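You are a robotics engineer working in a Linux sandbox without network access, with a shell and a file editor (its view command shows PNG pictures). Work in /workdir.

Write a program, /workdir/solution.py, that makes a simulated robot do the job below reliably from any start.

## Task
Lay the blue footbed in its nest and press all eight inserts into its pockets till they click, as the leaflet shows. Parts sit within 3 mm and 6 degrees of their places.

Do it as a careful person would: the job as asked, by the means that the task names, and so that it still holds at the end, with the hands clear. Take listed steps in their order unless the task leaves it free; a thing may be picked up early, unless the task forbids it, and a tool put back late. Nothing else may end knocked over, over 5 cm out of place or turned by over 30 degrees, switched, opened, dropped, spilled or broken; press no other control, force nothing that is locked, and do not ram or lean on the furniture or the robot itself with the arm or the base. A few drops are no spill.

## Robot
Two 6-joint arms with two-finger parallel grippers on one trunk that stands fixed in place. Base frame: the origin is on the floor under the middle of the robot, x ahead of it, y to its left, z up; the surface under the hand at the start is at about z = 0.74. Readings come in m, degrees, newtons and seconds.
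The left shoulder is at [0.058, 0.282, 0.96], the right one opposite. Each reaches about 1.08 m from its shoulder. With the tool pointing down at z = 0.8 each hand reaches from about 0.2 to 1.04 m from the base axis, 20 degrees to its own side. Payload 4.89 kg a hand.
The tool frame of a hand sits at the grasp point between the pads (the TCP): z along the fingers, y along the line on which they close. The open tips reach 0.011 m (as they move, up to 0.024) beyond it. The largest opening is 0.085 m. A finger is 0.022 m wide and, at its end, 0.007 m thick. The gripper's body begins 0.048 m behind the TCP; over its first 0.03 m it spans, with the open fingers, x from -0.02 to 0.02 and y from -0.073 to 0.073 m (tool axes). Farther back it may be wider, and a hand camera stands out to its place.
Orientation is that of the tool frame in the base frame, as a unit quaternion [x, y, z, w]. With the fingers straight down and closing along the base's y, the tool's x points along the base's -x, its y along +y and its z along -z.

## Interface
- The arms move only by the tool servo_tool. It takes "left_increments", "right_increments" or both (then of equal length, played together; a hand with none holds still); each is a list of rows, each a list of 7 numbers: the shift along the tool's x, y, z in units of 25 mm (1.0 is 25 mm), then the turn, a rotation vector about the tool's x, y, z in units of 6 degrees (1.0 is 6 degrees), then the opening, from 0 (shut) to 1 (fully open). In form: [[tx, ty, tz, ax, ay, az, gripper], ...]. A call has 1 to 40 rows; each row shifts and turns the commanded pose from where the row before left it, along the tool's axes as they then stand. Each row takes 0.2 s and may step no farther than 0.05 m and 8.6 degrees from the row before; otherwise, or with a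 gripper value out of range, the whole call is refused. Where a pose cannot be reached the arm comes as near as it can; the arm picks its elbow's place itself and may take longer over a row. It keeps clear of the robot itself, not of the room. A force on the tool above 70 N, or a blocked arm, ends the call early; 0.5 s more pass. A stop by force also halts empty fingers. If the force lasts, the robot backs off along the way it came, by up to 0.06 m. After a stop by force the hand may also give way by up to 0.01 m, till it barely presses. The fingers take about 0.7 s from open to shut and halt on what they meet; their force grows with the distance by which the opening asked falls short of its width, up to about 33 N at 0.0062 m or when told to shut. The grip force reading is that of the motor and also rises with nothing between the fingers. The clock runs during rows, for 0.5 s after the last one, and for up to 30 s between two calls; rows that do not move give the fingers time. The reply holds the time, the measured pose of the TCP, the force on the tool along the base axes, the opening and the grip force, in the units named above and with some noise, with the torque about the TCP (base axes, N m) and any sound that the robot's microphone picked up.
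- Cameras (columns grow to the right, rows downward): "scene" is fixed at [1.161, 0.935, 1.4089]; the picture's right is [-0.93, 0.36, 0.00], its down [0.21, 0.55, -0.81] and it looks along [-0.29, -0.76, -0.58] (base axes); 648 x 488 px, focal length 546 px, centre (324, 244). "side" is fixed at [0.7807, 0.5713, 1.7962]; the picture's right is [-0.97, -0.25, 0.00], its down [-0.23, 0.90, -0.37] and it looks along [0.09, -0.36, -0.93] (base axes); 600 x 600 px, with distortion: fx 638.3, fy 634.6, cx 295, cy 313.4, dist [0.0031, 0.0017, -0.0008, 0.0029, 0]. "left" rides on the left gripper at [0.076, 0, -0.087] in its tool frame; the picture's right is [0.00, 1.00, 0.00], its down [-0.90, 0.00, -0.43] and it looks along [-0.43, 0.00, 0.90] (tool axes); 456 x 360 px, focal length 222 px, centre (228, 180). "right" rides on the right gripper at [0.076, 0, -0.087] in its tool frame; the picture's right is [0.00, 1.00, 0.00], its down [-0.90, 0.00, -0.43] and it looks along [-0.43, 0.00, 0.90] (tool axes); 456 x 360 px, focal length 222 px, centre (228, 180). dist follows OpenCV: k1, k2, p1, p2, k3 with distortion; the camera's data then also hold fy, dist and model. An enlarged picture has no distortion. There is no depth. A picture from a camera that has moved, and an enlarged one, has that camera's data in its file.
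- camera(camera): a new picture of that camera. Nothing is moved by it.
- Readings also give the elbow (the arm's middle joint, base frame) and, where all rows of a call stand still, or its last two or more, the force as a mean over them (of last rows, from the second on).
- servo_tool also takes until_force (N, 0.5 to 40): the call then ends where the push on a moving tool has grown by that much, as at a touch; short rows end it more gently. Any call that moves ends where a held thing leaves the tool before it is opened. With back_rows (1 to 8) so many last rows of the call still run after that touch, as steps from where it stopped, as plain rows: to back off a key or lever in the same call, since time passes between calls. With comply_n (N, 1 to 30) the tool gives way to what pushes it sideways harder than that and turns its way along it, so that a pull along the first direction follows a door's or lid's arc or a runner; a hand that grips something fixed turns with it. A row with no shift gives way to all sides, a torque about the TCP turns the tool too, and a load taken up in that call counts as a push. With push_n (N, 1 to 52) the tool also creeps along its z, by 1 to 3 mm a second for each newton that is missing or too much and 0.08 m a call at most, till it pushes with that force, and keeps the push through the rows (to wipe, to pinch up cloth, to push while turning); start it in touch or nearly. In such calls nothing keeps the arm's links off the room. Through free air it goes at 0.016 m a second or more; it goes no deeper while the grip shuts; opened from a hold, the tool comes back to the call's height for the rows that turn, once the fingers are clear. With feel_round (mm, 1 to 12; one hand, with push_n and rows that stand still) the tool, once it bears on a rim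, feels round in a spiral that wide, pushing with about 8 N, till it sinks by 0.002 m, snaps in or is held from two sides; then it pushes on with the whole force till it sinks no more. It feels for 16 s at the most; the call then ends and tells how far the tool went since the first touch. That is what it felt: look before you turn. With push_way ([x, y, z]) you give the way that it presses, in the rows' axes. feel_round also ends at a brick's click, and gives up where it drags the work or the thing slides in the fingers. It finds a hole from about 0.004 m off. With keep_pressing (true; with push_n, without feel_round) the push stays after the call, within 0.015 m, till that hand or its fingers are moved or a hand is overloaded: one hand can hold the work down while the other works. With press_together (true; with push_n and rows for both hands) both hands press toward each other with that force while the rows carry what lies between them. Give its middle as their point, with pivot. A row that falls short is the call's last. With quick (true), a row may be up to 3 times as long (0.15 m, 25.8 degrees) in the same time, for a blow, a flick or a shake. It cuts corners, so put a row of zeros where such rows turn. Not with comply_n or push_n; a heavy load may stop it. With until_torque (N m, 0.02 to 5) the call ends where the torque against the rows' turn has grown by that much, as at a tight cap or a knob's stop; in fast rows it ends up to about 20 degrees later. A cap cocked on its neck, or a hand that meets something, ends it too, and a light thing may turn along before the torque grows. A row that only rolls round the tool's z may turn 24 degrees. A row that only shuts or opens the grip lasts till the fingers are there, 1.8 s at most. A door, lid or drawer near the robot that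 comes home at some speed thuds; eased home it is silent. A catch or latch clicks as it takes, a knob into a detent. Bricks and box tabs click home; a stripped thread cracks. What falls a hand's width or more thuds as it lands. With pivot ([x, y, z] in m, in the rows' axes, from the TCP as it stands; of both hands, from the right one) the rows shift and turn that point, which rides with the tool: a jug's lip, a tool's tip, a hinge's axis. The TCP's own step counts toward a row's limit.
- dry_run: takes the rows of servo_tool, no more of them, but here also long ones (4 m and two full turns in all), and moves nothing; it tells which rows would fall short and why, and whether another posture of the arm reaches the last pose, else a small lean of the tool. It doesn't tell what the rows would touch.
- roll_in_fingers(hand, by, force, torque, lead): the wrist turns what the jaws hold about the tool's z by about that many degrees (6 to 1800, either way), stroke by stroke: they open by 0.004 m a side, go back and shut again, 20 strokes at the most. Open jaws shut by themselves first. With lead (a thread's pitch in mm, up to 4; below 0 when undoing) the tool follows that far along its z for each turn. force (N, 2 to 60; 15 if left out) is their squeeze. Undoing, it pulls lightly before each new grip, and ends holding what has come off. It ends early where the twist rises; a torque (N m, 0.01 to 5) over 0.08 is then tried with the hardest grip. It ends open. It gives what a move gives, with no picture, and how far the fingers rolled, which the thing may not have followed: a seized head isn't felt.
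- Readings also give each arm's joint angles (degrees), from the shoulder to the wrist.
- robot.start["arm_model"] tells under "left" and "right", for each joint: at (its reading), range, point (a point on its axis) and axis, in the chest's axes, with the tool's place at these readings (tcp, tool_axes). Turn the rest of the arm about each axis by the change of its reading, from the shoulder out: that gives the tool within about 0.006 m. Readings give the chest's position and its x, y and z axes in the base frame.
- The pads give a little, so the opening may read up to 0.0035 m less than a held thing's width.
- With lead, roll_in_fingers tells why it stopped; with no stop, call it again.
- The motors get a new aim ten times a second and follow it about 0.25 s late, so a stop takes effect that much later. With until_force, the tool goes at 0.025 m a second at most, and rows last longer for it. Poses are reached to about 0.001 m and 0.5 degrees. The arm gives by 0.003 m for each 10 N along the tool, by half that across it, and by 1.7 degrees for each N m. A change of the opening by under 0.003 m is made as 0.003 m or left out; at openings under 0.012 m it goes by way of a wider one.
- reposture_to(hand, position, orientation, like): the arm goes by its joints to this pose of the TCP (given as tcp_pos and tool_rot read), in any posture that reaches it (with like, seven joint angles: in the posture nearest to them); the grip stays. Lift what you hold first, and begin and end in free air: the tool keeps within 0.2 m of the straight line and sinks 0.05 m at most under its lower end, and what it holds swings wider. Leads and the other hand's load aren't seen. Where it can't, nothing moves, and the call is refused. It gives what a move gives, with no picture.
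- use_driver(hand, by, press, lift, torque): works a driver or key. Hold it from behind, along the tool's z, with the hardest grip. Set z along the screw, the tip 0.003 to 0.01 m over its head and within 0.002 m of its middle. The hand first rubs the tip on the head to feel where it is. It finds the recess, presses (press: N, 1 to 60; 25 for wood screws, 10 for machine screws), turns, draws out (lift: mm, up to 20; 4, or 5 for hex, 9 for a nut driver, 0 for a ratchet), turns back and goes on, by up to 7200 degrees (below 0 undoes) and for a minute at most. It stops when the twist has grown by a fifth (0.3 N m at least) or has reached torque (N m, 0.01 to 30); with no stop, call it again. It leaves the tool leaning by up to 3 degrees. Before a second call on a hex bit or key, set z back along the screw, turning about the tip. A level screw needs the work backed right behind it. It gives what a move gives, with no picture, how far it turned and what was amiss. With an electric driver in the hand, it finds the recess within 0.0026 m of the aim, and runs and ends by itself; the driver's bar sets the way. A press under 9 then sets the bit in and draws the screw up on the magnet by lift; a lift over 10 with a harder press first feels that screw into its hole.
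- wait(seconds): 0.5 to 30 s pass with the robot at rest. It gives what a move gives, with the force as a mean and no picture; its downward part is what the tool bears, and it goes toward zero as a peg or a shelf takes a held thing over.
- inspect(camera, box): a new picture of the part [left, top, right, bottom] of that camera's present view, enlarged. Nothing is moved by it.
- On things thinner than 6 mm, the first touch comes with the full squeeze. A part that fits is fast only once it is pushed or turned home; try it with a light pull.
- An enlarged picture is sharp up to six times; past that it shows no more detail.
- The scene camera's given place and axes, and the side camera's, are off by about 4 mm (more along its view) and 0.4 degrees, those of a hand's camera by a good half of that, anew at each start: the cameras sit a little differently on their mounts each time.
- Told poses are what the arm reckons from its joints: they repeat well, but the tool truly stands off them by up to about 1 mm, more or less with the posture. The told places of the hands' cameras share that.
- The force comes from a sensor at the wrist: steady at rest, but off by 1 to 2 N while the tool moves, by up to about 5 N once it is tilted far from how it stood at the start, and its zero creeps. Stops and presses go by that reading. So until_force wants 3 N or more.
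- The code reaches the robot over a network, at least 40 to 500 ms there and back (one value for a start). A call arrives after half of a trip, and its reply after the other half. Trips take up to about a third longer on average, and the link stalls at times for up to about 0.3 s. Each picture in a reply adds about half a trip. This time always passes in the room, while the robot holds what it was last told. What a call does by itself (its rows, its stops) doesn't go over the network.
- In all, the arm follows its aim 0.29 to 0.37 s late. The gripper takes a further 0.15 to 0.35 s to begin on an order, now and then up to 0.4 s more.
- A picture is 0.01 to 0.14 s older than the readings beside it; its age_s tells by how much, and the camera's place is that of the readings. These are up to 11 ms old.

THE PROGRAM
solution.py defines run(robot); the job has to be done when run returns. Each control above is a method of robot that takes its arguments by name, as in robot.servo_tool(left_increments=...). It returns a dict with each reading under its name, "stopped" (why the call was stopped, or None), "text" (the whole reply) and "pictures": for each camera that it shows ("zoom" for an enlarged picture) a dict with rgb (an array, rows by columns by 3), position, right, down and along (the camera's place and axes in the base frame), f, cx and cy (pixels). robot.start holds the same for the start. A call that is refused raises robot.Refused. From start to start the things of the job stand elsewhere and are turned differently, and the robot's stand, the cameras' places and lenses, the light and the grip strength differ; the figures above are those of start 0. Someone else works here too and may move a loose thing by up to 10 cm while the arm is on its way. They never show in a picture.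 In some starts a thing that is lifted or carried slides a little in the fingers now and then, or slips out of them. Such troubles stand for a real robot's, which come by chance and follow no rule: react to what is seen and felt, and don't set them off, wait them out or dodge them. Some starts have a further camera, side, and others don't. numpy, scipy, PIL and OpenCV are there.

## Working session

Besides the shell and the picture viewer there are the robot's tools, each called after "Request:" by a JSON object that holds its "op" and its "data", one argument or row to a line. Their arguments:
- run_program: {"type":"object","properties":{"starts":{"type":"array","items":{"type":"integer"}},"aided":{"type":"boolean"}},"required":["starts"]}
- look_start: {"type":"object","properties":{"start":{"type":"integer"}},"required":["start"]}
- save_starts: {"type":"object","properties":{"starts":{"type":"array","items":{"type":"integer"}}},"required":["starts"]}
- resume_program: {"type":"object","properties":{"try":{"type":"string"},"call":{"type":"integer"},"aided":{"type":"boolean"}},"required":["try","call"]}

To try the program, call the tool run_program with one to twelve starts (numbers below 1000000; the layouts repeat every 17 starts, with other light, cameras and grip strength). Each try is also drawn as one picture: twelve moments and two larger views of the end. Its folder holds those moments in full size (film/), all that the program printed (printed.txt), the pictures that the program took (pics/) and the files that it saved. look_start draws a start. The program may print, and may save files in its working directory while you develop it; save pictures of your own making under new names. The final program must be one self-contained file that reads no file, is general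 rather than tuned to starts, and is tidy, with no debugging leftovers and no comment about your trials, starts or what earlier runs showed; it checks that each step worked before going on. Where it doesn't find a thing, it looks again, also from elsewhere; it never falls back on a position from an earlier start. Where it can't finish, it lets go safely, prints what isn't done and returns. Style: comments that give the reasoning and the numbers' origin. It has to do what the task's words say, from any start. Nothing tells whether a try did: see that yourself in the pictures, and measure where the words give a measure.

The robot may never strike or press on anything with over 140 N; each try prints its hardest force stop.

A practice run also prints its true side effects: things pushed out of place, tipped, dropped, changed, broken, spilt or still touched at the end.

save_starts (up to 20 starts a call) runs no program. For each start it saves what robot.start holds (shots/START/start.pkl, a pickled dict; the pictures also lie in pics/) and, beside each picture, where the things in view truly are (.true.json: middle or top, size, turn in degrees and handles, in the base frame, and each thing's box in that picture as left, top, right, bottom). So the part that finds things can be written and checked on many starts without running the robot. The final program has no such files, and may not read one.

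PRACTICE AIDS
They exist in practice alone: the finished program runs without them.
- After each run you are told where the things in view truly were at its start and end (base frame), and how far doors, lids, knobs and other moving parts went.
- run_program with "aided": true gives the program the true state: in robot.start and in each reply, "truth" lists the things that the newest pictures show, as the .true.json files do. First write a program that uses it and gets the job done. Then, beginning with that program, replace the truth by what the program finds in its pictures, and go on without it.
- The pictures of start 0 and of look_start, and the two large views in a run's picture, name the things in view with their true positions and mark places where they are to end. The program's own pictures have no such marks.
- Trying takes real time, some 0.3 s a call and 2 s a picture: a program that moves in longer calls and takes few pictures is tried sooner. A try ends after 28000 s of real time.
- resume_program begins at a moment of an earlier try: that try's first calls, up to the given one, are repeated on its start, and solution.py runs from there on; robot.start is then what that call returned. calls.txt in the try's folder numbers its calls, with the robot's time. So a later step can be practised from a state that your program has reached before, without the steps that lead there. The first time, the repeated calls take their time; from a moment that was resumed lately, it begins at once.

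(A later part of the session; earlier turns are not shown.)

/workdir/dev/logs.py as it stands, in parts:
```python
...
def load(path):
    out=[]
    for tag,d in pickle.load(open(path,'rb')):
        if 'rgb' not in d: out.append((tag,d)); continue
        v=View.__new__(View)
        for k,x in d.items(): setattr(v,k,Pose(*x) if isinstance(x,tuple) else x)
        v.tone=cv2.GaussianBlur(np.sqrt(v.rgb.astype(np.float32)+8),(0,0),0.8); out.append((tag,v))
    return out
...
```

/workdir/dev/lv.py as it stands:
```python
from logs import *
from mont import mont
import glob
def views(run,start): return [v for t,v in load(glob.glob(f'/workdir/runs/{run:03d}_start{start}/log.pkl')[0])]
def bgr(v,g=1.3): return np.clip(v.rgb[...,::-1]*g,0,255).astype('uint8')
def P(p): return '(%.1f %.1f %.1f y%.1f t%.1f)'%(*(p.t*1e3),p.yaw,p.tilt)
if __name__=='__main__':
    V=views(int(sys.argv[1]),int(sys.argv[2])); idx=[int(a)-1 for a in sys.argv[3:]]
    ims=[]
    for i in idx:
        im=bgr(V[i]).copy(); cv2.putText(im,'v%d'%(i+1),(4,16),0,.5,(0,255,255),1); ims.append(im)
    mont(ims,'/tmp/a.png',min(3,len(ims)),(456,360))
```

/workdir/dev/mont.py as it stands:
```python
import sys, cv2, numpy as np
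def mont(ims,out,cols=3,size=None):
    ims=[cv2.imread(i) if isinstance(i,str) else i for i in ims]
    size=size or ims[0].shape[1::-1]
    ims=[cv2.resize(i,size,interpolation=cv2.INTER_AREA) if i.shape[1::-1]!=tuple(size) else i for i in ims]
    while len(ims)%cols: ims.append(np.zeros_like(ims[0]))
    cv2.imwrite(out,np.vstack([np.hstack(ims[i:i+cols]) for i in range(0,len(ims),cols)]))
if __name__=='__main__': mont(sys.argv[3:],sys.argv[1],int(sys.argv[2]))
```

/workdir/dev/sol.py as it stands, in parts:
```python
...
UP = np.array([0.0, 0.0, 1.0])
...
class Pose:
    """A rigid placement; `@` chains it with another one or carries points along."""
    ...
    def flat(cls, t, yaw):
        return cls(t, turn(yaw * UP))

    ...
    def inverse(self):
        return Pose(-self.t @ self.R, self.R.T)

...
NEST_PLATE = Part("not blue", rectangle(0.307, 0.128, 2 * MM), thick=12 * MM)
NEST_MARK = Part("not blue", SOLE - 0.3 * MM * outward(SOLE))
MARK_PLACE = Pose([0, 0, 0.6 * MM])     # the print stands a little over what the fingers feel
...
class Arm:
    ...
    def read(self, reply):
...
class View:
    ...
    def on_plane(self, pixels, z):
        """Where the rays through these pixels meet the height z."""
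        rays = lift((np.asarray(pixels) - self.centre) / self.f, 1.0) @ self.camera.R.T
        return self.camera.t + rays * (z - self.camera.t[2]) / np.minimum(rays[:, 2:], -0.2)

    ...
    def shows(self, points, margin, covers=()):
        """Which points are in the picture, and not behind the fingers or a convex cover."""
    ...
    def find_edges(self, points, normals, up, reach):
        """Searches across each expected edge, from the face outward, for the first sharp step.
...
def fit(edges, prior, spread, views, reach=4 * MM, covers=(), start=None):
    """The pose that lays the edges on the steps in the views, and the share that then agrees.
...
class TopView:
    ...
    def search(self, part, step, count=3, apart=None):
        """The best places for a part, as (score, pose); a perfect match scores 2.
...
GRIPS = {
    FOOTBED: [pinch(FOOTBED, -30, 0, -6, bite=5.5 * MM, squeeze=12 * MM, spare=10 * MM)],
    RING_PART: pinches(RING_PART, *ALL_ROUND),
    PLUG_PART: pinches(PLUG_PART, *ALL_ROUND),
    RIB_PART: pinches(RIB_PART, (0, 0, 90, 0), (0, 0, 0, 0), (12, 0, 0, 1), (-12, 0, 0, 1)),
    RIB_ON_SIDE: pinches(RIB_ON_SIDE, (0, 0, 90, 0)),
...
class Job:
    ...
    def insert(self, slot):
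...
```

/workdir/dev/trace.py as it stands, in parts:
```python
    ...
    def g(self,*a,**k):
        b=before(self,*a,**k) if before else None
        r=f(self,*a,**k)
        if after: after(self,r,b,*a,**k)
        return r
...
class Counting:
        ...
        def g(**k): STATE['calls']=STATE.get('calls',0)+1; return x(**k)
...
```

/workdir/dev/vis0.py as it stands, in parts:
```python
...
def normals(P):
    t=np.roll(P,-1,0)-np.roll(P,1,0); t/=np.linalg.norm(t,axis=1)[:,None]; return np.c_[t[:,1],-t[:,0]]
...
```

View /tmp/a.png

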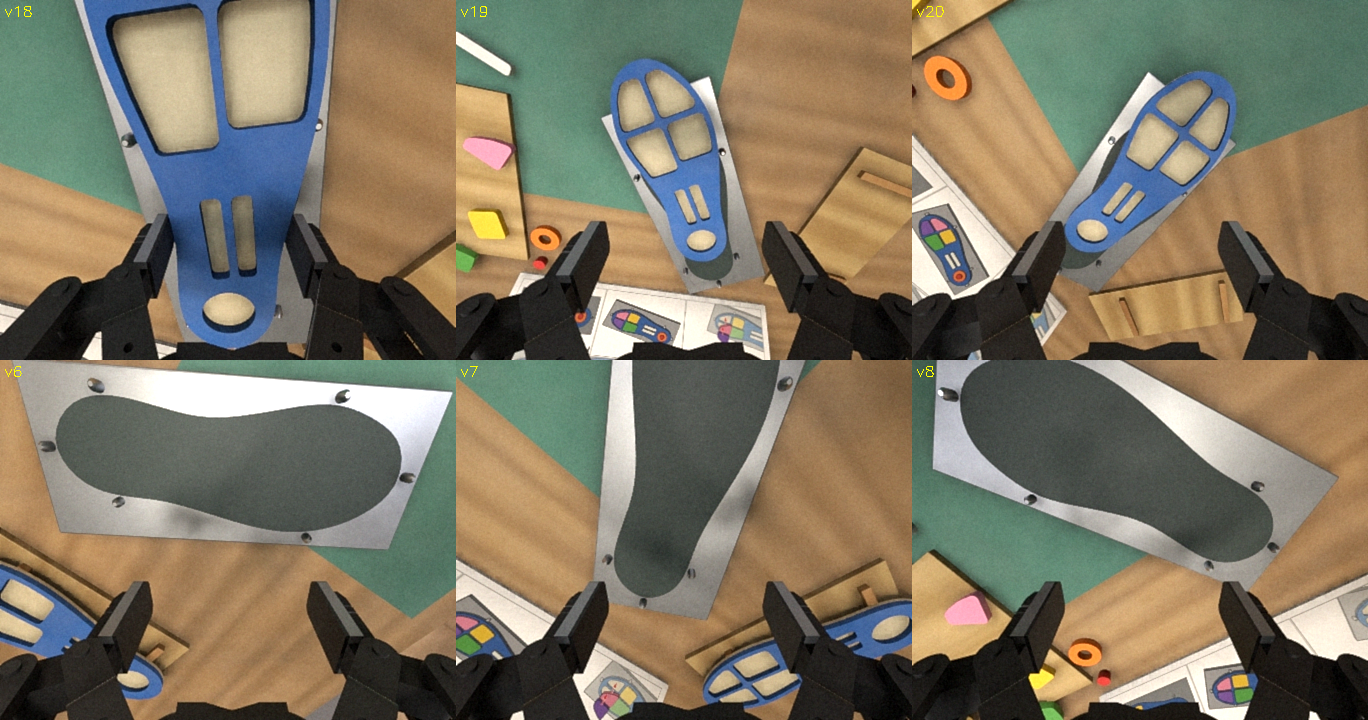

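```bash
cd /workdir/dev && cat > /tmp/t.py <<'E'
import sys; sys.path.insert(0,'/workdir/dev')
from lv import *
import json,re
for i in range(37):
    s=pickle.load(open(f'/workdir/shots/{i}/start.pkl','rb'))
    print(i,{k:(p['rgb'].shape[:2],round(p['f']),'D' if p.get('dist') is not None else '') for k,p in s['pictures'].items()},np.round(s['pictures']['scene']['position'],2),np.round(s['left_tcp_pos'],2))
for st in (1,2,4,5,8,12,16):
    V=views(12,st); T=open(f'/workdir/runs/012_start{st}/trace.txt').read()
    m=re.search(r'v(\d+)\]  calibrated \((\S+) (\S+) (\S+) y(\S+) t.*?d\((\S+) (\S+) (\S+) \| (\S+) (\S+) (\S+)\)',T); g=list(map(float,m.groups())); n=int(g[0])
    mark=Pose.flat(np.array(g[1:4])*1e-3,g[4]); vs=V[n-3:n]
    mount=V[n].told.inverse()@V[n].camera
    for v in vs: v.camera=v.told@mount
    mark,sh=fit(NEST_MARK.edges,mark,(.002,.0001,.01,1),vs,.002)
    nest=mark@MARK_PLACE.inverse(); E=NEST_PLATE.edges
    res={}
    for v in vs:
        pts=nest@E.points; px,ac,f=v.find_edges(pts,E.normals@nest.R.T,UP,.004); ok=f&v.shows(pts,.003)
        q=nest.inverse()@v.on_plane(px,nest.t[2])
        for name,ax,sg in (('+x',0,1),('-x',0,-1),('+y',1,1),('-y',1,-1)):
            k=ok&(E.normals[:,ax]*sg>.99)
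            if k.sum()>10: res.setdefault(name,[]).append(round(np.median(q[k,ax])*1e3,1))
    print(st,round(sh,2),res)
E
python3 /tmp/t.py
```

```text
0 {'scene': ((488, 648), 546, ''), 'right': ((360, 456), 222, ''), 'left': ((360, 456), 222, ''), 'side': ((600, 600), 638, 'D')} [1.16 0.94 1.41] [0.53 0.28 1.  ]
1 {'scene': ((488, 648), 670, ''), 'right': ((360, 456), 222, ''), 'left': ((360, 456), 222, ''), 'side': ((600, 600), 834, 'D')} [ 0.1  -0.09  1.49] [0.53 0.38 1.02]
2 {'scene': ((488, 648), 598, ''), 'right': ((360, 456), 222, ''), 'left': ((360, 456), 222, ''), 'side': ((600, 600), 636, 'D')} [1.2  0.93 1.38] [0.52 0.35 1.06]
3 {'scene': ((488, 648), 670, ''), 'right': ((360, 456), 222, ''), 'left': ((360, 456), 222, ''), 'side': ((600, 600), 642, 'D')} [0.2  0.08 1.62] [0.57 0.33 1.01]
4 {'scene': ((488, 648), 536, ''), 'right': ((360, 456), 222, ''), 'left': ((360, 456), 222, ''), 'side': ((600, 600), 698, 'D')} [0.94 0.97 1.62] [0.61 0.5  1.05]
5 {'scene': ((488, 648), 579, ''), 'right': ((360, 456), 222, ''), 'left': ((360, 456), 222, ''), 'side': ((600, 600), 658, 'D')} [0.84 0.82 1.61] [0.62 0.23 1.01]
6 {'scene': ((488, 648), 576, ''), 'right': ((360, 456), 222, ''), 'left': ((360, 456), 222, ''), 'side': ((600, 600), 728, 'D')} [0.03 0.07 1.47] [0.63 0.28 1.02]
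7 {'scene': ((488, 648), 592, ''), 'right': ((360, 456), 222, ''), 'left': ((360, 456), 222, ''), 'side': ((600, 600), 654, 'D')} [0.26 0.19 1.7 ] [0.51 0.38 1.06]
8 {'scene': ((488, 648), 607, ''), 'right': ((360, 456), 222, ''), 'left': ((360, 456), 222, ''), 'side': ((600, 600), 795, 'D')} [0.84 0.89 1.57] [0.52 0.22 1.05]
9 {'scene': ((488, 648), 629, ''), 'right': ((360, 456), 222, ''), 'left': ((360, 456), 222, ''), 'side': ((600, 600), 701, 'D')} [ 0.02 -0.01  1.46] [0.53 0.29 1.08]
10 {'scene': ((488, 648), 670, ''), 'right': ((360, 456), 222, ''), 'left': ((360, 456), 222, ''), 'side': ((600, 600), 702, 'D')} [0.18 0.14 1.63] [0.57 0.32 1.02]
11 {'scene': ((488, 648), 670, ''), 'right': ((360, 456), 222, ''), 'left': ((360, 456), 222, ''), 'side': ((600, 600), 616, 'D')} [ 0.23 -0.03  1.67] [0.5  0.26 1.03]
12 {'scene': ((488, 648), 670, ''), 'right': ((360, 456), 222, ''), 'left': ((360, 456), 222, ''), 'side': ((600, 600), 743, 'D')} [ 0.11 -0.11  1.63] [0.69 0.34 0.99]
13 {'scene': ((488, 648), 670, ''), 'right': ((360, 456), 222, ''), 'left': ((360, 456), 222, ''), 'side': ((600, 600), 753, 'D')} [ 0.12 -0.01  1.62] [0.69 0.42 1.02]
14 {'scene': ((488, 648), 639, ''), 'right': ((360, 456), 222, ''), 'left': ((360, 456), 222, ''), 'side': ((600, 600), 834, 'D')} [0.19 0.1  1.66] [0.67 0.45 1.01]
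15 {'scene': ((488, 648), 572, ''), 'right': ((360, 456), 222, ''), 'left': ((360, 456), 222, ''), 'side': ((600, 600), 733, 'D')} [1.   1.13 1.38] [0.55 0.34 0.99]
16 {'scene': ((488, 648), 574, ''), 'right': ((360, 456), 222, ''), 'left': ((360, 456), 222, ''), 'side': ((600, 600), 700, 'D')} [1.05 0.82 1.6 ] [0.64 0.35 1.03]
17 {'scene': ((488, 648), 602, ''), 'right': ((360, 456), 222, ''), 'left': ((360, 456), 222, ''), 'side': ((600, 600), 753, 'D')} [0.84 0.94 1.51] [0.65 0.38 1.08]
18 {'scene': ((488, 648), 646, ''), 'right': ((360, 456), 222, ''), 'left': ((360, 456), 222, ''), 'side': ((600, 600), 653, 'D')} [0.23 0.07 1.64] [0.53 0.4  1.02]
19 {'scene': ((488, 648), 652, ''), 'right': ((360, 456), 222, ''), 'left': ((360, 456), 222, ''), 'side': ((600, 600), 679, 'D')} [ 0.05 -0.05  1.43] [0.65 0.36 1.01]
20 {'scene': ((488, 648), 670, ''), 'right': ((360, 456), 222, ''), 'left': ((360, 456), 222, ''), 'side': ((600, 600), 805, 'D')} [ 0.16 -0.08  1.6 ] [0.56 0.25 1.01]
21 {'scene': ((488, 648), 563, ''), 'right': ((360, 456), 222, ''), 'left': ((360, 456), 222, ''), 'side': ((600, 600), 695, 'D')} [1.16 1.03 1.46] [0.54 0.37 1.07]
22 {'scene': ((488, 648), 540, ''), 'right': ((360, 456), 222, ''), 'left': ((360, 456), 222, ''), 'side': ((600, 600), 712, 'D')} [1.11 0.86 1.5 ] [0.61 0.33 1.05]
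23 {'scene': ((488, 648), 607, ''), 'right': ((360, 456), 222, ''), 'left': ((360, 456), 222, ''), 'side': ((600, 600), 683, 'D')} [0.26 0.03 1.67] [0.57 0.24 1.  ]
24 {'scene': ((488, 648), 670, ''), 'right': ((360, 456), 222, ''), 'left': ((360, 456), 222, ''), 'side': ((600, 600), 573, 'D')} [-0.26 -0.19  1.57] [0.59 0.36 1.01]
25 {'scene': ((488, 648), 670, ''), 'right': ((360, 456), 222, ''), 'left': ((360, 456), 222, ''), 'side': ((600, 600), 666, 'D')} [0.05 0.1  1.45] [0.62 0.28 1.03]
26 {'scene': ((488, 648), 574, ''), 'right': ((360, 456), 222, ''), 'left': ((360, 456), 222, ''), 'side': ((600, 600), 638, 'D')} [1.2  0.8  1.52] [0.65 0.32 1.06]
27 {'scene': ((488, 648), 579, ''), 'right': ((360, 456), 222, ''), 'left': ((360, 456), 222, ''), 'side': ((600, 600), 727, 'D')} [1.01 0.89 1.53] [0.62 0.43 1.08]
28 {'scene': ((488, 648), 602, ''), 'right': ((360, 456), 222, ''), 'left': ((360, 456), 222, ''), 'side': ((600, 600), 708, 'D')} [0.96 0.81 1.62] [0.52 0.21 0.99]
29 {'scene': ((488, 648), 593, ''), 'right': ((360, 456), 222, ''), 'left': ((360, 456), 222, ''), 'side': ((600, 600), 834, 'D')} [0.77 0.78 1.73] [0.57 0.26 1.08]
30 {'scene': ((488, 648), 600, ''), 'right': ((360, 456), 222, ''), 'left': ((360, 456), 222, ''), 'side': ((600, 600), 687, 'D')} [0.96 0.96 1.48] [0.64 0.29 1.02]
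31 {'scene': ((488, 648), 604, ''), 'right': ((360, 456), 222, ''), 'left': ((360, 456), 222, ''), 'side': ((600, 600), 834, 'D')} [0.98 0.97 1.46] [0.5  0.25 1.06]
32 {'scene': ((488, 648), 594, ''), 'right': ((360, 456), 222, ''), 'left': ((360, 456), 222, ''), 'side': ((600, 600), 777, 'D')} [0.86 1.02 1.57] [0.49 0.36 1.08]
33 {'scene': ((488, 648), 583, ''), 'right': ((360, 456), 222, ''), 'left': ((360, 456), 222, ''), 'side': ((600, 600), 833, 'D')} [0.77 0.99 1.45] [0.62 0.29 1.08]
34 {'scene': ((488, 648), 520, ''), 'right': ((360, 456), 222, ''), 'left': ((360, 456), 222, ''), 'side': ((600, 600), 800, 'D')} [0.98 0.76 1.67] [0.63 0.34 1.08]
35 {'scene': ((488, 648), 670, ''), 'right': ((360, 456), 222, ''), 'left': ((360, 456), 222, ''), 'side': ((600, 600), 748, 'D')} [0.01 0.01 1.4 ] [0.5  0.35 1.04]
36 {'scene': ((488, 648), 670, ''), 'right': ((360, 456), 222, ''), 'left': ((360, 456), 222, ''), 'side': ((600, 600), 708, 'D')} [ 0.18 -0.16  1.61] [0.7  0.38 1.  ]
1 0.95 {'+x': [np.float64(152.7)], '-x': [np.float64(-152.6), np.float64(-152.7), np.float64(-152.8)], '+y': [np.float64(63.4), np.float64(63.5), np.float64(63.4)], '-y': [np.float64(-63.1), np.float64(-63.2), np.float64(-63.4)]}
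2 0.97 {'+x': [np.float64(153.7), np.float64(153.8)], '-x': [np.float64(-153.2), np.float64(-153.8), np.float64(-153.4)], '+y': [np.float64(63.4), np.float64(63.4), np.float64(63.6)], '-y': [np.float64(-63.4), np.float64(-63.4), np.float64(-63.6)]}
4 0.97 {'-x': [np.float64(-154.1), np.float64(-153.9), np.float64(-152.9)], '+y': [np.float64(63.0), np.float64(63.7), np.float64(63.7)], '-y': [np.float64(-63.8), np.float64(-63.6), np.float64(-64.0)], '+x': [np.float64(153.7)]}
5 0.96 {'+x': [np.float64(153.1), np.float64(152.8), np.float64(153.3)], '-x': [np.float64(-152.9)], '+y': [np.float64(62.9), np.float64(62.8), np.float64(63.0)], '-y': [np.float64(-63.6), np.float64(-63.5), np.float64(-63.5)]}
8 0.95 {'-x': [np.float64(-152.8), np.float64(-152.8)], '+y': [np.float64(62.9), np.float64(63.0), np.float64(63.1)], '-y': [np.float64(-63.9), np.float64(-63.4), np.float64(-63.4)], '+x': [np.float64(153.4)]}
12 0.95 {'-x': [np.float64(-154.2), np.float64(-153.8), np.float64(-152.8)], '+y': [np.float64(62.8), np.float64(62.9), np.float64(63.4)], '-y': [np.float64(-63.5), np.float64(-63.4), np.float64(-63.7)], '+x': [np.float64(152.8), np.float64(152.4)]}
16 0.96 {'+x': [np.float64(152.7), np.float64(153.0), np.float64(153.1)], '-x': [np.float64(-152.9)], '+y': [np.float64(62.9), np.float64(62.8), np.float64(63.0)], '-y': [np.float64(-63.9), np.float64(-63.9), np.float64(-63.8)]}
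```

```bash
cd /workdir && for s in 1 4 5 8 12 16; do echo "--- $s"; grep -E "in hand|feel 3 |pocket|SETBACK" runs/012_start$s/trace.txt | sed -E 's/\[([0-9]+) v[0-9]+\] +//; s/F\[.*\] op/op/; s/ \[[0-9. ]+\]//' | awk '/in hand/{printf "\n%s", $0; next} /feel/{printf "  >%s z%s", $3, $6; next} {printf "  %s", $0}' | cut -c1-170; echo; done; cat dev/t_plan.py
```

```text
--- 1
  >True z12.76  >True z0.84
in hand d(0.88 -0.11 -0.99 | -0.6 0.4 -0.4) op 64.9 gf 4.8  >True z1.34  !! SETBACK <run_path>.Setback: it can't be found
in hand d(0.07 -0.09 -0.42 | -0.6 0.2 -0.0) op 38.0 gf 7.3  >False z0.54  pocket True d(-0.11 0.06 1.15 | 0.0 -0.0 -135.0)
in hand d(0.07 -0.07 0.01 | -0.0 -0.3 -0.0) op 17.2 gf 11.8  >False z-0.11  pocket True d(0.11 0.15 1.08 | -0.2 0.5 -120.0)
in hand d(-0.09 -0.14 0.06 | -0.7 -2.8 0.2) op 12.0 gf 15.0  >True z0.62  pocket True d(0.04 0.38 1.60 | 2.4 1.7 -0.2)
in hand d(-0.29 -0.30 0.01 | -0.7 2.7 -0.5) op 54.8 gf 11.2  >False z0.47  pocket True d(-0.29 -0.33 0.98 | -0.2 0.9 0.8)
in hand d(-0.62 -0.08 0.08 | -0.2 -2.7 -0.1) op 39.7 gf 12.1  >True z1.56  pocket True d(-0.07 -0.35 1.82 | 0.2 -0.2 -0.6)
in hand d(-0.30 -0.15 0.00 | 0.9 1.7 0.1) op 52.7 gf 11.6  >True z-0.11  pocket True d(-0.32 0.26 0.79 | 0.6 -0.2 0.3)
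in hand d(-0.19 -0.16 0.05 | -0.4 1.7 -0.4) op 44.1 gf 11.7  >False z1.13  pocket True d(-0.04 0.02 0.94 | 0.3 -0.3 0.2)
in hand d(-0.32 0.20 0.07 | 1.8 -1.7 0.9) op 44.1 gf 14.4  >False z-0.31  pocket True d(-0.00 0.33 1.25 | -0.2 0.1 0.9)

--- 4
  >True z11.13  >False z0.85
in hand d(-0.06 0.51 0.22 | -0.0 -0.5 -0.4) op 64.4 gf 4.7  >False z1.05
in hand d(-0.10 0.42 -0.27 | -0.5 -0.9 0.0) op 38.0 gf 4.3  >False z0.00  pocket True d(0.15 0.02 1.56 | -0.1 0.1 149.7)
in hand d(0.19 0.41 0.04 | -0.6 0.5 0.0) op 17.3 gf 13.8  >False z-0.52  pocket True d(0.14 -0.08 1.10 | -0.2 0.3 134.6)
in hand d(-0.61 1.52 -0.05 | -0.2 2.4 0.2) op 54.7 gf 10.8  >True z1.35  pocket True d(-0.26 0.55 1.76 | 0.6 2.0 179.0)
in hand d(-0.69 0.69 0.59 | 1.1 -0.9 0.3) op 54.7 gf 9.9  >True z1.61  pocket True d(-0.06 -0.21 1.44 | -0.3 -0.2 179.4)
in hand d(-0.05 0.46 -0.09 | -0.3 1.3 0.1) op 44.8 gf 13.5  >False z-0.46  pocket True d(-0.33 0.52 1.90 | -0.6 -0.4 0.0)
in hand d(-0.22 0.35 0.10 | 0.4 -1.0 -0.2) op 52.7 gf 13.1  >False z-0.23  pocket True d(-0.49 0.17 1.55 | 0.2 -0.5 -0.2)
in hand d(-0.14 0.39 0.02 | 2.1 -0.3 -0.0) op 43.9 gf 13.0  >False z1.00  pocket True d(-0.50 0.19 1.95 | -0.2 0.2 0.4)  !! SETBACK <run_path>.Setback: the fingers closed
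in hand d(0.28 0.26 -0.12 | 0.9 -0.5 2.7) op 35.3 gf 14.1  >True z1.11  pocket True d(-1.25 -0.58 3.71 | -1.2 0.5 0.1)

--- 5
  >True z7.23  >True z1.13
in hand d(0.19 0.02 -0.17 | -0.4 0.0 -0.3) op 64.4 gf 5.0  >False z0.70
in hand d(-0.10 0.15 -0.19 | 0.0 1.1 -0.0) op 37.6 gf 4.7  >False z0.20  pocket True d(0.26 0.08 1.03 | 0.1 0.1 60.1)
in hand d(-0.67 0.30 -0.00 | -0.2 0.1 0.0) op 16.7 gf 12.8  >False z0.44  pocket True d(-0.32 -0.36 0.70 | -0.3 -0.1 44.7)
in hand d(-0.69 0.25 -0.00 | -0.2 3.7 0.0) op 54.7 gf 12.1  >True z1.29  pocket True d(-0.21 -0.16 1.12 | 0.0 -0.3 -180.0)
in hand d(-0.49 0.28 0.02 | 0.3 -2.9 0.3) op 54.7 gf 11.4  >False z-0.32  pocket True d(0.16 -0.15 1.06 | 0.0 1.0 -179.9)
in hand d(-0.29 0.14 0.15 | -0.4 -2.5 -0.3) op 39.6 gf 15.0  >False z0.99  pocket True d(-0.11 0.39 1.85 | 0.5 -0.0 0.2)  >True z1.26
in hand d(-0.31 0.16 0.15 | 0.7 -1.5 -0.1) op 52.7 gf 11.7  >False z-0.14  pocket True d(0.13 -0.11 1.00 | 0.5 0.2 0.4)
in hand d(-0.79 0.07 -0.04 | 1.2 -0.1 -0.2) op 43.6 gf 14.7  >False z0.61  pocket True d(-0.09 0.22 1.19 | 0.1 0.1 0.7)
in hand d(-0.04 0.71 0.01 | -0.7 0.9 -2.3) op 35.3 gf 15.2  >False z1.23  pocket True d(0.39 -0.40 2.32 | -0.5 -1.1 -0.1)

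--- 8
  >True z9.97  >False z0.68  !! SETBACK <run_path>.Setback: it is no longer where it was seen  !! SETBACK <run_path>.Setback: the move was cut short (stopped in row 3 (le
in hand d(-0.15 -0.28 0.24 | -0.1 -0.4 -0.9) op 63.7 gf 5.3  >False z-0.02
in hand d(-0.12 -0.41 -0.02 | 0.2 -1.0 0.0) op 37.1 gf 6.8  >True z3.22
in hand d(-0.04 0.02 -0.07 | -0.2 -0.0 -0.0) op 38.7 gf 16.3  >True z3.48
in hand d(0.05 -0.01 -0.07 | -0.2 0.1 -0.0) op 38.7 gf 15.7  >False z0.77  pocket True d(-0.29 -0.07 1.44 | 0.6 -0.1 90.0)
in hand d(-0.27 -0.29 0.01 | -0.0 -0.1 0.0) op 17.3 gf 22.3  >False z0.73  pocket True d(-0.09 0.13 1.12 | -0.5 0.1 90.2)  >False z-0.24
in hand d(-0.51 -0.29 -0.04 | -0.3 -0.2 -0.2) op 54.4 gf 16.8  >False z-0.29  pocket True d(-0.31 -0.07 1.10 | 1.3 -0.9 -179.4)
in hand d(-0.46 -0.47 0.01 | 0.4 -4.2 0.3) op 54.4 gf 17.0  >False z0.20  pocket True d(0.12 -0.10 1.06 | 1.4 -0.5 -179.2)
in hand d(-0.39 -0.34 -0.04 | 0.6 1.9 -0.1) op 44.5 gf 21.5  >False z0.44  pocket True d(-0.40 -0.15 1.60 | 0.3 -0.4 0.4)
in hand d(0.23 -0.52 -0.07 | 1.1 2.4 0.2) op 52.5 gf 17.2  >False z-0.56  pocket True d(-0.16 -0.06 1.31 | 0.8 0.1 0.3)
in hand d(-0.58 -0.27 -0.06 | 1.5 1.1 -1.2) op 43.5 gf 19.6  >True z1.02  pocket True d(0.07 0.02 1.16 | -0.0 0.1 1.2)
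in hand d(-0.51 -0.46 0.05 | -0.3 2.1 -0.1) op 43.5 gf 20.8  >False z0.22  pocket True d(-0.89 -0.62 2.12 | -0.2 -0.2 -0.4)

--- 12
  >True z11.70  >False z1.08
in hand d(-0.73 0.44 0.01 | 0.5 -0.4 -0.4) op 64.5 gf 5.1  >False z0.38
in hand d(-0.14 0.28 -0.13 | 1.0 0.2 0.2) op 37.7 gf 7.5  >False z-0.02  pocket True d(0.32 -0.11 1.43 | -1.7 1.7 164.9)  !! SETBACK <run_path>.Setback: it is no longer w
in hand d(-0.31 0.29 -0.07 | 0.2 0.1 0.0) op 17.7 gf 15.5  >True z4.34
in hand d(-0.05 0.24 -0.02 | 0.3 0.1 0.1) op 17.9 gf 16.9  >True z4.38
in hand d(0.07 -0.16 0.02 | 0.0 0.0 0.0) op 17.9 gf 16.9  >True z3.98  pocket True d(0.18 -0.21 1.26 | -2.0 0.4 164.8)
in hand d(0.03 2.85 0.06 | -0.5 -4.1 0.6) op 54.9 gf 14.9  >True z4.11
in hand d(-0.35 -0.68 0.05 | 0.3 1.0 -0.1) op 55.9 gf 18.8  >True z4.81
in hand d(0.14 0.92 0.06 | 1.2 -1.4 0.7) op 55.9 gf 19.7  >False z9.76  !! SETBACK <run_path>.Setback: it isn't where it was let go  !! SETBACK <run_path>.Setback: there 
in hand d(-0.88 0.20 -0.23 | 0.2 3.8 0.0) op 54.3 gf 14.7  >True z12.84
in hand d(-0.24 1.63 0.03 | -0.8 -4.2 1.3) op 54.9 gf 14.7  >True z11.55
in hand d(-1.15 0.89 -0.29 | 1.2 11.7 0.5) op 54.9 gf 14.8  >True z9.59  pocket False d(2.33 0.76 12.05 | -5.1 2.2 -0.1)  !! SETBACK <run_path>.Setback: it lies beside it

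--- 16
  >True z9.21  >True z7.64
in hand d(-1.54 -0.14 0.31 | -1.2 1.6 0.3) op 65.2 gf 4.4  >True z3.31
in hand d(-0.02 0.08 0.12 | -0.3 1.0 0.1) op 38.4 gf 5.9  >False z-0.05  pocket True d(-0.07 0.14 1.23 | 0.0 -0.0 75.0)
in hand d(-0.17 0.25 -0.00 | 0.0 0.1 -0.0) op 17.2 gf 10.3  >False z0.23  pocket True d(0.21 -0.02 0.98 | 0.1 0.2 75.0)  >False z-0.67
in hand d(0.33 0.06 -0.00 | 0.1 -2.4 0.2) op 54.8 gf 10.1  >False z-0.23  pocket True d(-0.14 0.37 1.16 | 2.5 0.1 -178.7)
in hand d(-0.34 -0.05 -0.04 | 0.8 1.1 0.4) op 54.8 gf 9.3  >True z2.48
in hand d(0.88 0.12 0.18 | -0.3 -0.4 -0.1) op 56.0 gf 11.5  >True z2.11
in hand d(-0.00 -0.04 0.07 | -0.8 0.4 -0.6) op 56.0 gf 11.7  >True z3.45  pocket True d(0.21 0.33 1.13 | 2.1 0.9 -179.6)  !! SETBACK <run_path>.Setback: it is no longer w
in hand d(-0.50 -0.01 0.12 | -0.1 -2.0 -0.0) op 39.6 gf 9.4  >False z-0.28  pocket True d(0.12 0.14 2.06 | 0.3 0.0 -0.0)
in hand d(0.03 -0.12 0.16 | 1.1 2.2 0.2) op 52.8 gf 9.9  >False z-0.32  pocket True d(0.34 0.18 0.94 | 0.6 0.0 -0.3)  !! SETBACK <run_path>.Setback: the move was cut shor
in hand d(-0.27 -0.19 0.08 | 0.8 0.7 0.6) op 36.0 gf 10.7  >False z0.38  pocket True d(0.12 -0.21 1.34 | -0.0 -0.1 1.0)
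in hand d(0.21 0.27 0.06 | 0.2 -0.6 0.1) op 35.6 gf 11.9  >True z0.17  pocket True d(-0.24 -0.29 1.52 | 0.4 -0.3 -0.8)

from logs import *
import time,os
os.chdir('/workdir')
from reach import truth
class R:
    def __init__(s,i): s.start=pickle.load(open(f'/workdir/shots/{i}/start.pkl','rb'))
def P(p): return '(%.0f %.0f %.0f y%.0f t%.0f)'%(*(p.t*1e3),p.yaw,p.tilt)
for i in map(int,sys.argv[1:]):
    r=R(i); job=Job(r); room=job.room; T=truth(i); t0=time.time()
    def tp(n,z): t=[t for t in T if t['name']==n][0]; return Pose.flat([*t['centre'][:2],z],t['yaw'])
    vs=[View(p) for k,p in r.start['pictures'].items() if k in('scene','side')]
    leaf=find_leaflet(vs,0.74); room.solids['leaflet']=[Solid(LEAFLET,leaf)]
    b=tp('cushion board',.748); room.solids['board']=[Solid(BOARD,b)]
    m=find_mat(vs,.74,colour_cast(vs)); room.ground=np.vstack([b@BOARD.corners,m]); room.table_yaw=45
    job.note_nest(tp('footbed nest',.752)); bed=tp('blue footbed',.765); home=job.nest@BED_PLACE
    room.solids['fb']=[Solid(FOOTBED_BOARD,bed.raised(-.009))]; room.ground=np.vstack([room.ground,bed@FOOTBED.corners])
    ins=[]
    for slot in SLOTS:
        n='arch rib' if 'rib' in slot.name else slot.name
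        t=[t for t in T if t['name']==n][1 if slot.name.startswith('second') else 0]
        ins.append(Pose.flat([*t['centre'][:2],t['centre'][2]+slot.part.thick/2+(.003 if t['tilt'] else 0)],t['yaw']))
    room.solids['inserts']=[Solid(s.part,p,2*MM) for s,p in zip(SLOTS,ins)]
    pl=room.plan(bed,GRIPS[FOOTBED],[(0,home)]); line=f'{i} direct '+(P(bed@pl.hold) if pl else '-')
    places=list(itertools.islice(((c,p) for c,p in room.free_places(FOOTBED,bed) if (q:=room.plan(p,GRIPS[FOOTBED],[(0,home)])) and q.hold.tilt<10),30))
    pl=room.plan(bed,GRIPS[FOOTBED]+RIM_GRIPS,places); line+=f' places {len(places)} '+('c%.1f w%.0f '%(pl.cost,pl.grip.width*1e3)+P(bed@pl.hold)+P(pl.goal) if pl else 'NONE')+' %.0fs\n   '%(time.time()-t0)
    for k,slot in enumerate(SLOTS[:0]):
        job.note_bed(home); room.solids['inserts']=[Solid(s.part,p,2*MM) for s,p in list(zip(SLOTS,ins))[k+1:]]; t0=time.time()
        ent=(home@slot.place).raised(POCKET_DEPTH-MM)
        pl=room.plan(ins[k],GRIPS[slot.part],job.entries(slot))
        line+=slot.part.colour[:3]+(' c%.1f w%.0f b%.1f t%.0f'%(pl.cost,pl.grip.width*1e3,pl.grip.bite*1e3,(ins[k]@pl.hold).tilt)+(' TIP%.0f'%pl.goal.tilt if pl.goal.tilt>1 else '') if pl else ' NONE')+(' %.0fs'%(time.time()-t0) if time.time()-t0>3 else '')+' | '
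        job.seated.append(slot)
    print(line,flush=True)
```

```bash
cd /workdir && for s in 1 4 5 8 12 16; do echo "--- $s: $(grep -o 'calibrated.*' runs/012_start$s/trace.txt)"; grep -E "exact" runs/012_start$s/trace.txt | sed -E 's/.*exact (\w+) \(\S+ \S+ (\S+) y\S+ (t\S+)\) (\S+)/\1 \2 \3 \4/' | tr '\n' '|'; echo; grep -E " bed " runs/012_start$s/trace.txt | sed -E 's/.* bed d\((\S+ \S+ \S+) \| \S+ \S+ (\S+)\) (\S+)/\1 \3/' | head -12| tr '\n' '|'; echo; done
```

```text
--- 1: calibrated (778.1 280.6 751.6 y140.1 t0.0) miss 0.08 d(3.04 -1.84 -2.35 | 0.1 0.1 0.0)
blue 763.6 t0.1 0.91|blue 747.8 t0.3 0.92|blue 759.9 t0.5 0.88|orange 755.3 t0.1 0.91|red 758.8 t1.0 0.98|white 752.0 t12.3 0.87|white 752.9 t14.2 0.55|white 755.8 t1.2 0.84|white 756.2 t7.5 0.57|yellow 756.3 t0.8 0.85|green 754.8 t0.3 0.95|pink 755.7 t0.6 0.92|purple 755.1 t0.6 0.89|
-0.46 -0.24 0.01 0.90|-0.14 -0.17 -0.01 0.91|-0.13 -0.21 -0.17 0.95|-0.12 -0.13 -0.02 0.97|0.10 -0.26 -0.32 0.93|0.04 -0.26 -0.40 0.95|0.00 -0.24 -0.25 0.90|0.29 -0.38 -0.16 0.97|0.39 -0.02 -0.22 0.96|0.88 0.12 -0.06 0.94|0.54 -0.06 -0.07 0.96|0.26 -0.05 0.06 0.96|
--- 4: calibrated (861.0 284.5 752.2 y-135.1 t0.0) miss 0.06 d(0.25 0.18 1.21 | -0.2 -0.1 0.0)
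blue 764.3 t0.1 0.89|blue 749.3 t0.2 0.87|blue 760.7 t0.4 0.83|orange 756.7 t0.3 0.91|red 753.9 t35.6 0.86|white 747.6 t2.1 0.91|white 747.8 t7.5 0.56|white 753.6 t0.0 0.00|white 753.6 t0.0 0.00|white 754.8 t18.3 0.87|white 757.2 t19.2 0.54|yellow 756.5 t0.7 0.93|green 756.5 t0.6 0.90|pink 756.7 t0.4 0.92|purple 757.0 t0.4 0.94|purple 756.2 t0.8 0.85|
-0.14 0.44 0.07 0.95|-0.14 0.22 0.21 0.96|-0.00 -0.18 0.32 0.93|-0.27 -0.50 0.12 0.96|0.22 -0.02 0.17 0.95|0.06 -0.06 -0.03 0.94|0.07 -0.57 -0.12 0.93|0.19 -0.58 0.20 0.94|0.36 0.25 0.05 0.94|0.43 0.28 0.06 0.94|0.42 0.33 0.04 0.93|0.32 0.56 0.11 0.94|
--- 5: calibrated (865.6 193.1 752.9 y-32.0 t0.0) miss 0.07 d(1.03 -1.43 3.97 | 0.0 -0.0 -0.0)
blue 764.7 t0.0 0.95|blue 748.2 t0.0 0.92|blue 761.0 t0.3 0.88|orange 756.7 t0.3 0.92|red 761.2 t1.8 0.94|white 756.5 t1.9 0.85|white 758.3 t30.9 0.55|white 754.9 t14.5 0.90|white 755.3 t15.4 0.56|yellow 756.8 t0.6 0.89|green 755.0 t12.5 0.76|green 748.5 t0.6 0.92|pink 756.8 t0.3 0.94|purple 757.5 t0.1 0.91|
0.24 0.60 0.02 0.95|0.16 0.33 -0.09 0.91|0.25 -0.42 -0.38 0.96|0.54 0.05 -0.09 0.97|0.56 0.18 -0.19 0.95|0.76 -0.05 -0.40 0.95|0.86 -0.24 -0.40 0.95|0.96 -0.13 -0.31 0.94|1.00 -0.02 -0.27 0.95|0.83 -0.13 -0.13 0.94|0.55 -0.35 -0.15 0.93|0.42 -0.37 -0.00 0.93|
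--- 8: calibrated (842.8 211.5 752.4 y-65.3 t0.0) miss 0.07 d(-0.78 -0.14 1.82 | 0.1 0.3 0.1)
blue 765.2 t0.4 0.88|blue 748.7 t0.3 0.91|blue 748.9 t0.4 0.87|blue 748.6 t0.2 0.86|blue 760.8 t0.4 0.87|orange 757.2 t1.0 0.87|red 760.1 t1.2 0.96|white 749.1 t23.1 0.50|white 750.4 t3.5 0.74|white 748.7 t3.4 0.79|white 749.9 t7.8 0.56|white 748.1 t4.5 0.79|white 749.4 t8.6 0.60|yellow 756.2 t0.4 0.95|green 756.8 t0.9 0.76|pink 756.2 t1.3 0.77|purple 756.5 t0.5 0.82|
-0.21 -0.67 -0.12 0.92|-0.16 -0.26 -0.11 0.93|0.03 -0.81 -0.06 0.93|-0.10 -0.57 0.01 0.92|0.59 0.03 -0.15 0.95|0.49 -0.10 -0.02 0.95|0.07 -0.10 -0.14 0.96|0.39 -0.15 -0.07 0.96|0.48 0.03 -0.18 0.94|0.36 -0.25 -0.07 0.95|0.68 -0.55 -0.20 0.94|0.51 -0.82 -0.20 0.96|
--- 12: calibrated (913.4 186.2 752.0 y-139.3 t0.0) miss 0.06 d(-1.43 0.06 0.13 | 0.3 -0.2 -0.1)
blue 763.8 t0.1 0.83|blue 748.0 t0.2 0.86|blue 760.5 t0.6 0.87|orange 756.5 t1.1 0.88|red 759.8 t1.7 0.88|red 759.4 t1.2 0.92|white 754.7 t10.4 0.81|white 755.2 t13.4 0.58|white 758.6 t9.6 0.48|white 766.9 t23.3 0.68|white 756.4 t8.9 0.53|white 766.9 t25.1 0.68|white 755.7 t8.4 0.62|white 738.2 t10.3 0.66|white 748.1 t0.5 0.83|white 749.2 t7.8 0.57|white 756.0 t8.2 0.50|white 753.4 t0.0 0.00|white 758.0 t13.4 0.47|white 761.9 t25.2 0.66|white 753.4 t0.0 0.00|white 727.5 t58.6 0.36|white 759.8 t13.2 0.49|white 753.4 t0.0 0.00|white 756.7 t9.0 0.50|white 753.4 t0.0 0.00|white 758.6 t10.8 0.47|white 753.7 t15.1 0.57|white 761.2 t14.1 0.49|white 764.4 t17.1 0.57|white 760.1 t13.3 0.46|white 762.2 t13.4 0.60|white 757.6 t13.3 0.46|white 753.4 t0.0 0.00|white 757.4 t13.2 0.51|white 757.1 t12.9 0.48|white 753.4 t0.0 0.00|white 753.4 t0.0 0.00|white 760.4 t13.2 0.48|white 763.1 t24.4 0.67|
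0.23 -0.94 -0.49 0.89|0.21 -0.69 -0.09 0.95|-0.00 -0.73 -0.19 0.92|0.23 -0.75 -0.17 0.94|0.24 -0.84 -0.13 0.94|0.32 -1.02 -0.13 0.94|0.83 -0.62 -0.38 0.93|0.53 -0.39 -0.29 0.94|0.75 -0.38 -0.30 0.94|0.00 -0.40 -0.26 0.88|0.73 -1.64 -0.36 0.90|0.81 -1.98 -0.19 0.87|
--- 16: calibrated (897.6 234.2 752.4 y-47.3 t0.0) miss 0.06 d(1.43 -0.07 2.14 | -0.1 -0.2 -0.1)
blue 765.1 t0.1 0.87|blue 756.9 t8.9 0.84|blue 761.2 t0.4 0.87|orange 749.2 t0.7 0.85|red 760.2 t1.3 0.95|white 751.7 t5.2 0.56|white 751.7 t2.7 0.75|white 748.5 t2.0 0.90|white 749.0 t5.8 0.56|white 755.8 t16.1 0.75|white 760.7 t14.1 0.58|yellow 755.8 t0.7 0.97|yellow 756.5 t0.5 0.87|green 756.8 t0.6 0.90|pink 756.5 t0.2 0.89|pink 748.9 t0.5 0.88|purple 757.0 t0.1 0.95|
-0.09 0.33 -0.13 0.96|-0.09 0.15 -0.09 0.96|-0.10 0.74 -0.12 0.95|-0.14 0.55 -0.02 0.97|0.01 0.31 -0.11 0.96|0.19 0.27 -0.13 0.97|0.45 0.27 -0.27 0.95|0.38 0.42 -0.17 0.94|0.32 -0.11 -0.39 0.95|0.12 -0.30 -0.11 0.95|0.87 -0.15 -0.21 0.95|0.91 0.14 -0.11 0.97|
```

```bash
cd /workdir && for s in 4 8; do grep -E "in hand" runs/012_start$s/trace.txt | sed -E 's/.*\) (\[[0-9. ]+\]).* op (\S+).*/\2 \1/'; done; python3 - <<'E'
import sys; sys.path.insert(0,'dev')
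from sol import *
for p,g in GRIPS.items(): print(p.colour,sorted({round(x.width*1e3,1) for x in g}))
E
grep -n -B2 -A12 "SETBACK" runs/012_start8/trace.txt | cut -c1-200 | sed -n 1,40p
```

```text
64.4 [0.68 0.83 0.92 0.75 0.6  0.6  0.53 0.52]
38.0 [0.44 0.51 0.58 0.68 0.78 0.82 0.8  0.72]
17.3 [0.74 0.83 0.86 0.88 0.89 0.89 0.87 0.86]
54.7 [0.86 0.87 0.88 0.87 0.86 0.84 0.84 0.84]
54.7 [0.63 0.63 0.65 0.66 0.67 0.66 0.69 0.69]
44.8 [0.68 0.69 0.7  0.77 0.79 0.83 0.82 0.79]
52.7 [0.66 0.66 0.69 0.77 0.81 0.87 0.87 0.84]
43.9 [0.78 0.78 0.8  0.86 0.87 0.84 0.88 0.88]
35.3 [0.49 0.54 0.58 0.59 0.61 0.68 0.69 0.69]
63.7 [0.68 0.83 0.86 0.67 0.57 0.51 0.5  0.5 ]
37.1 [0.49 0.53 0.63 0.73 0.86 0.9  0.84 0.72]
38.7 [0.49 0.52 0.56 0.59 0.68 0.81 0.9  0.92]
38.7 [0.49 0.5  0.57 0.61 0.69 0.81 0.9  0.92]
17.3 [0.73 0.77 0.76 0.75 0.87 0.89 0.84 0.86]
54.4 [0.79 0.8  0.8  0.81 0.84 0.84 0.82 0.82]
54.4 [0.57 0.57 0.56 0.92 0.95 0.96 0.96 0.94]
44.5 [0.74 0.78 0.83 0.87 0.9  0.93 0.92 0.89]
52.5 [0.79 0.79 0.75 0.85 0.89 0.88 0.87 0.8 ]
43.5 [0.8  0.84 0.86 0.89 0.92 0.95 0.95 0.94]
43.5 [0.81 0.8  0.82 0.92 0.94 0.94 0.94 0.92]
blue [np.float64(74.6)]
orange [np.float64(40.8)]
red [np.float64(18.0)]
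white [np.float64(11.9), np.float64(55.8)]
white [np.float64(55.0)]
yellow [np.float64(40.2), np.float64(45.8)]
green [np.float64(41.5), np.float64(53.8)]
pink [np.float64(36.5), np.float64(44.8)]
purple [np.float64(35.8), np.float64(44.5)]
17-[39 v14] == lay the footbed in its nest t 113.8
18-[43 v16]  exact blue (901.8 402.2 748.7 y-61.5 t0.3) 0.91
19:[45 v17] !! SETBACK <run_path>.Setback: it is no longer where it was seen
20-[46 v17] == lay the footbed in its nest t 135.0
21-[60 v24]  exact blue (917.3 340.7 748.9 y-63.2 t0.4) 0.87
22-[64 v25]   feel 4 False d(0.10 0.09 -0.19 | 0.2 -0.0 -0.0) F[0.4, 0.0, 0.4] op 85.1 gf 0.2
23-[65 v25]   jaws 62.6 F[-0.7, 0.5, 4.1] op 64.6 gf 13.9 d(-0.50 -0.81 1.71 | -0.2 -0.2 0.1)
24-[66 v25]    text: stopped in row 3 (left hand): the held thing left the tool; the commanded pose is now the measured one
25:[66 v25] !! SETBACK <run_path>.Setback: the move was cut short (stopped in row 3 (left hand): the held thing left the tool; the commanded pose is now the measured one)
26-[67 v25] == lay the footbed in its nest t 189.6
27-[71 v27]  exact blue (916.9 340.3 748.6 y-62.7 t0.2) 0.86
28-[75 v28]   feel 4 False d(-0.50 0.10 0.38 | 0.1 -0.1 -0.1) F[0.0, 0.8, 0.6] op 85.1 gf 0.0
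29-[76 v28]   jaws 62.6 F[-1.2, 0.1, 4.2] op 63.4 gf 7.6 d(-0.10 -0.40 2.08 | -0.0 0.1 -0.0)
30-[77 v28]  took d(-0.50 -0.47 -0.25 | 0.3 -0.1 0.2) 0.94 F[-0.1, 0.6, -0.6] op 63.7 gf 5.6
31-[79 v29]  in hand d(-0.15 -0.28 0.24 | -0.1 -0.4 -0.9) [0.68 0.83 0.86 0.67 0.57 0.51 0.5  0.5 ] F[0.0, 0.2, 0.2] op 63.7 gf 5.3
32-[81 v29]   feel 3 False d(-0.15 -0.11 -0.02 | 0.2 0.2 0.2) F[0.0, 0.4, 0.1] op 63.7 gf 5.2
33-[82 v29]   jaws 84.6 F[0.0, 0.3, 0.3] op 85.1 gf 0.1 d(-0.15 -0.11 0.08 | 0.2 0.2 0.2)
34-[83 v29] == lay the footbed in its nest t 229.5
35-[87 v31]  exact blue (843.1 211.7 760.8 y-65.5 t0.4) 0.87
36-[87 v31] == press in the heel ring t 237.3
37-[92 v34]  exact orange (669.0 -30.1 757.2 y0.0 t1.0) 0.87
```

```bash
cd /workdir && for s in 1 4 5 8 16; do grep -E "feel (18|32)" runs/012_start$s/trace.txt | sed -E 's/.*feel (\S+) (\S+) d\(\S+ \S+ (\S+) .*F\[\S+ \S+ (\S+)\].*/\3(\4)/' | tr '\n' ' '; echo; done; cat runs/012_start*/trace.txt | grep "text:" | sed -E 's/.*text: //; s/[0-9.]+/N/g' | sort | uniq -c | sort -rn | head -20
```

```text
30.10(0.9) 30.00(0.6) 30.10(0.8) 30.10(2.8) 30.00(1.5) 30.20(1.1) 30.00(1.5) 30.10(1.4) 
30.40(2.2) 30.10(1.0) 30.10(1.6) 30.10(1.7) 30.10(1.2) 30.20(1.2) 30.20(1.6) 30.10(1.5) 
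30.20(1.7) 30.30(0.8) 30.20(1.6) 30.30(1.6) 30.50(0.4) 30.50(1.0) 30.19(1.4) 30.44(3.4) 
30.00(1.6) 30.30(1.4) 30.10(1.2) 30.20(1.3) 30.10(0.4) 30.00(1.4) 30.10(0.8) 30.00(1.3) 
30.50(1.1) 30.20(-0.3) 30.20(1.1) 30.30(0.9) 30.30(0.9) 30.30(-0.1) 30.29(1.9) 30.25(2.3) 
     42 heard: snap
      2 stopped in row N (left hand): the held thing left the tool; the commanded pose is now the measured one
```

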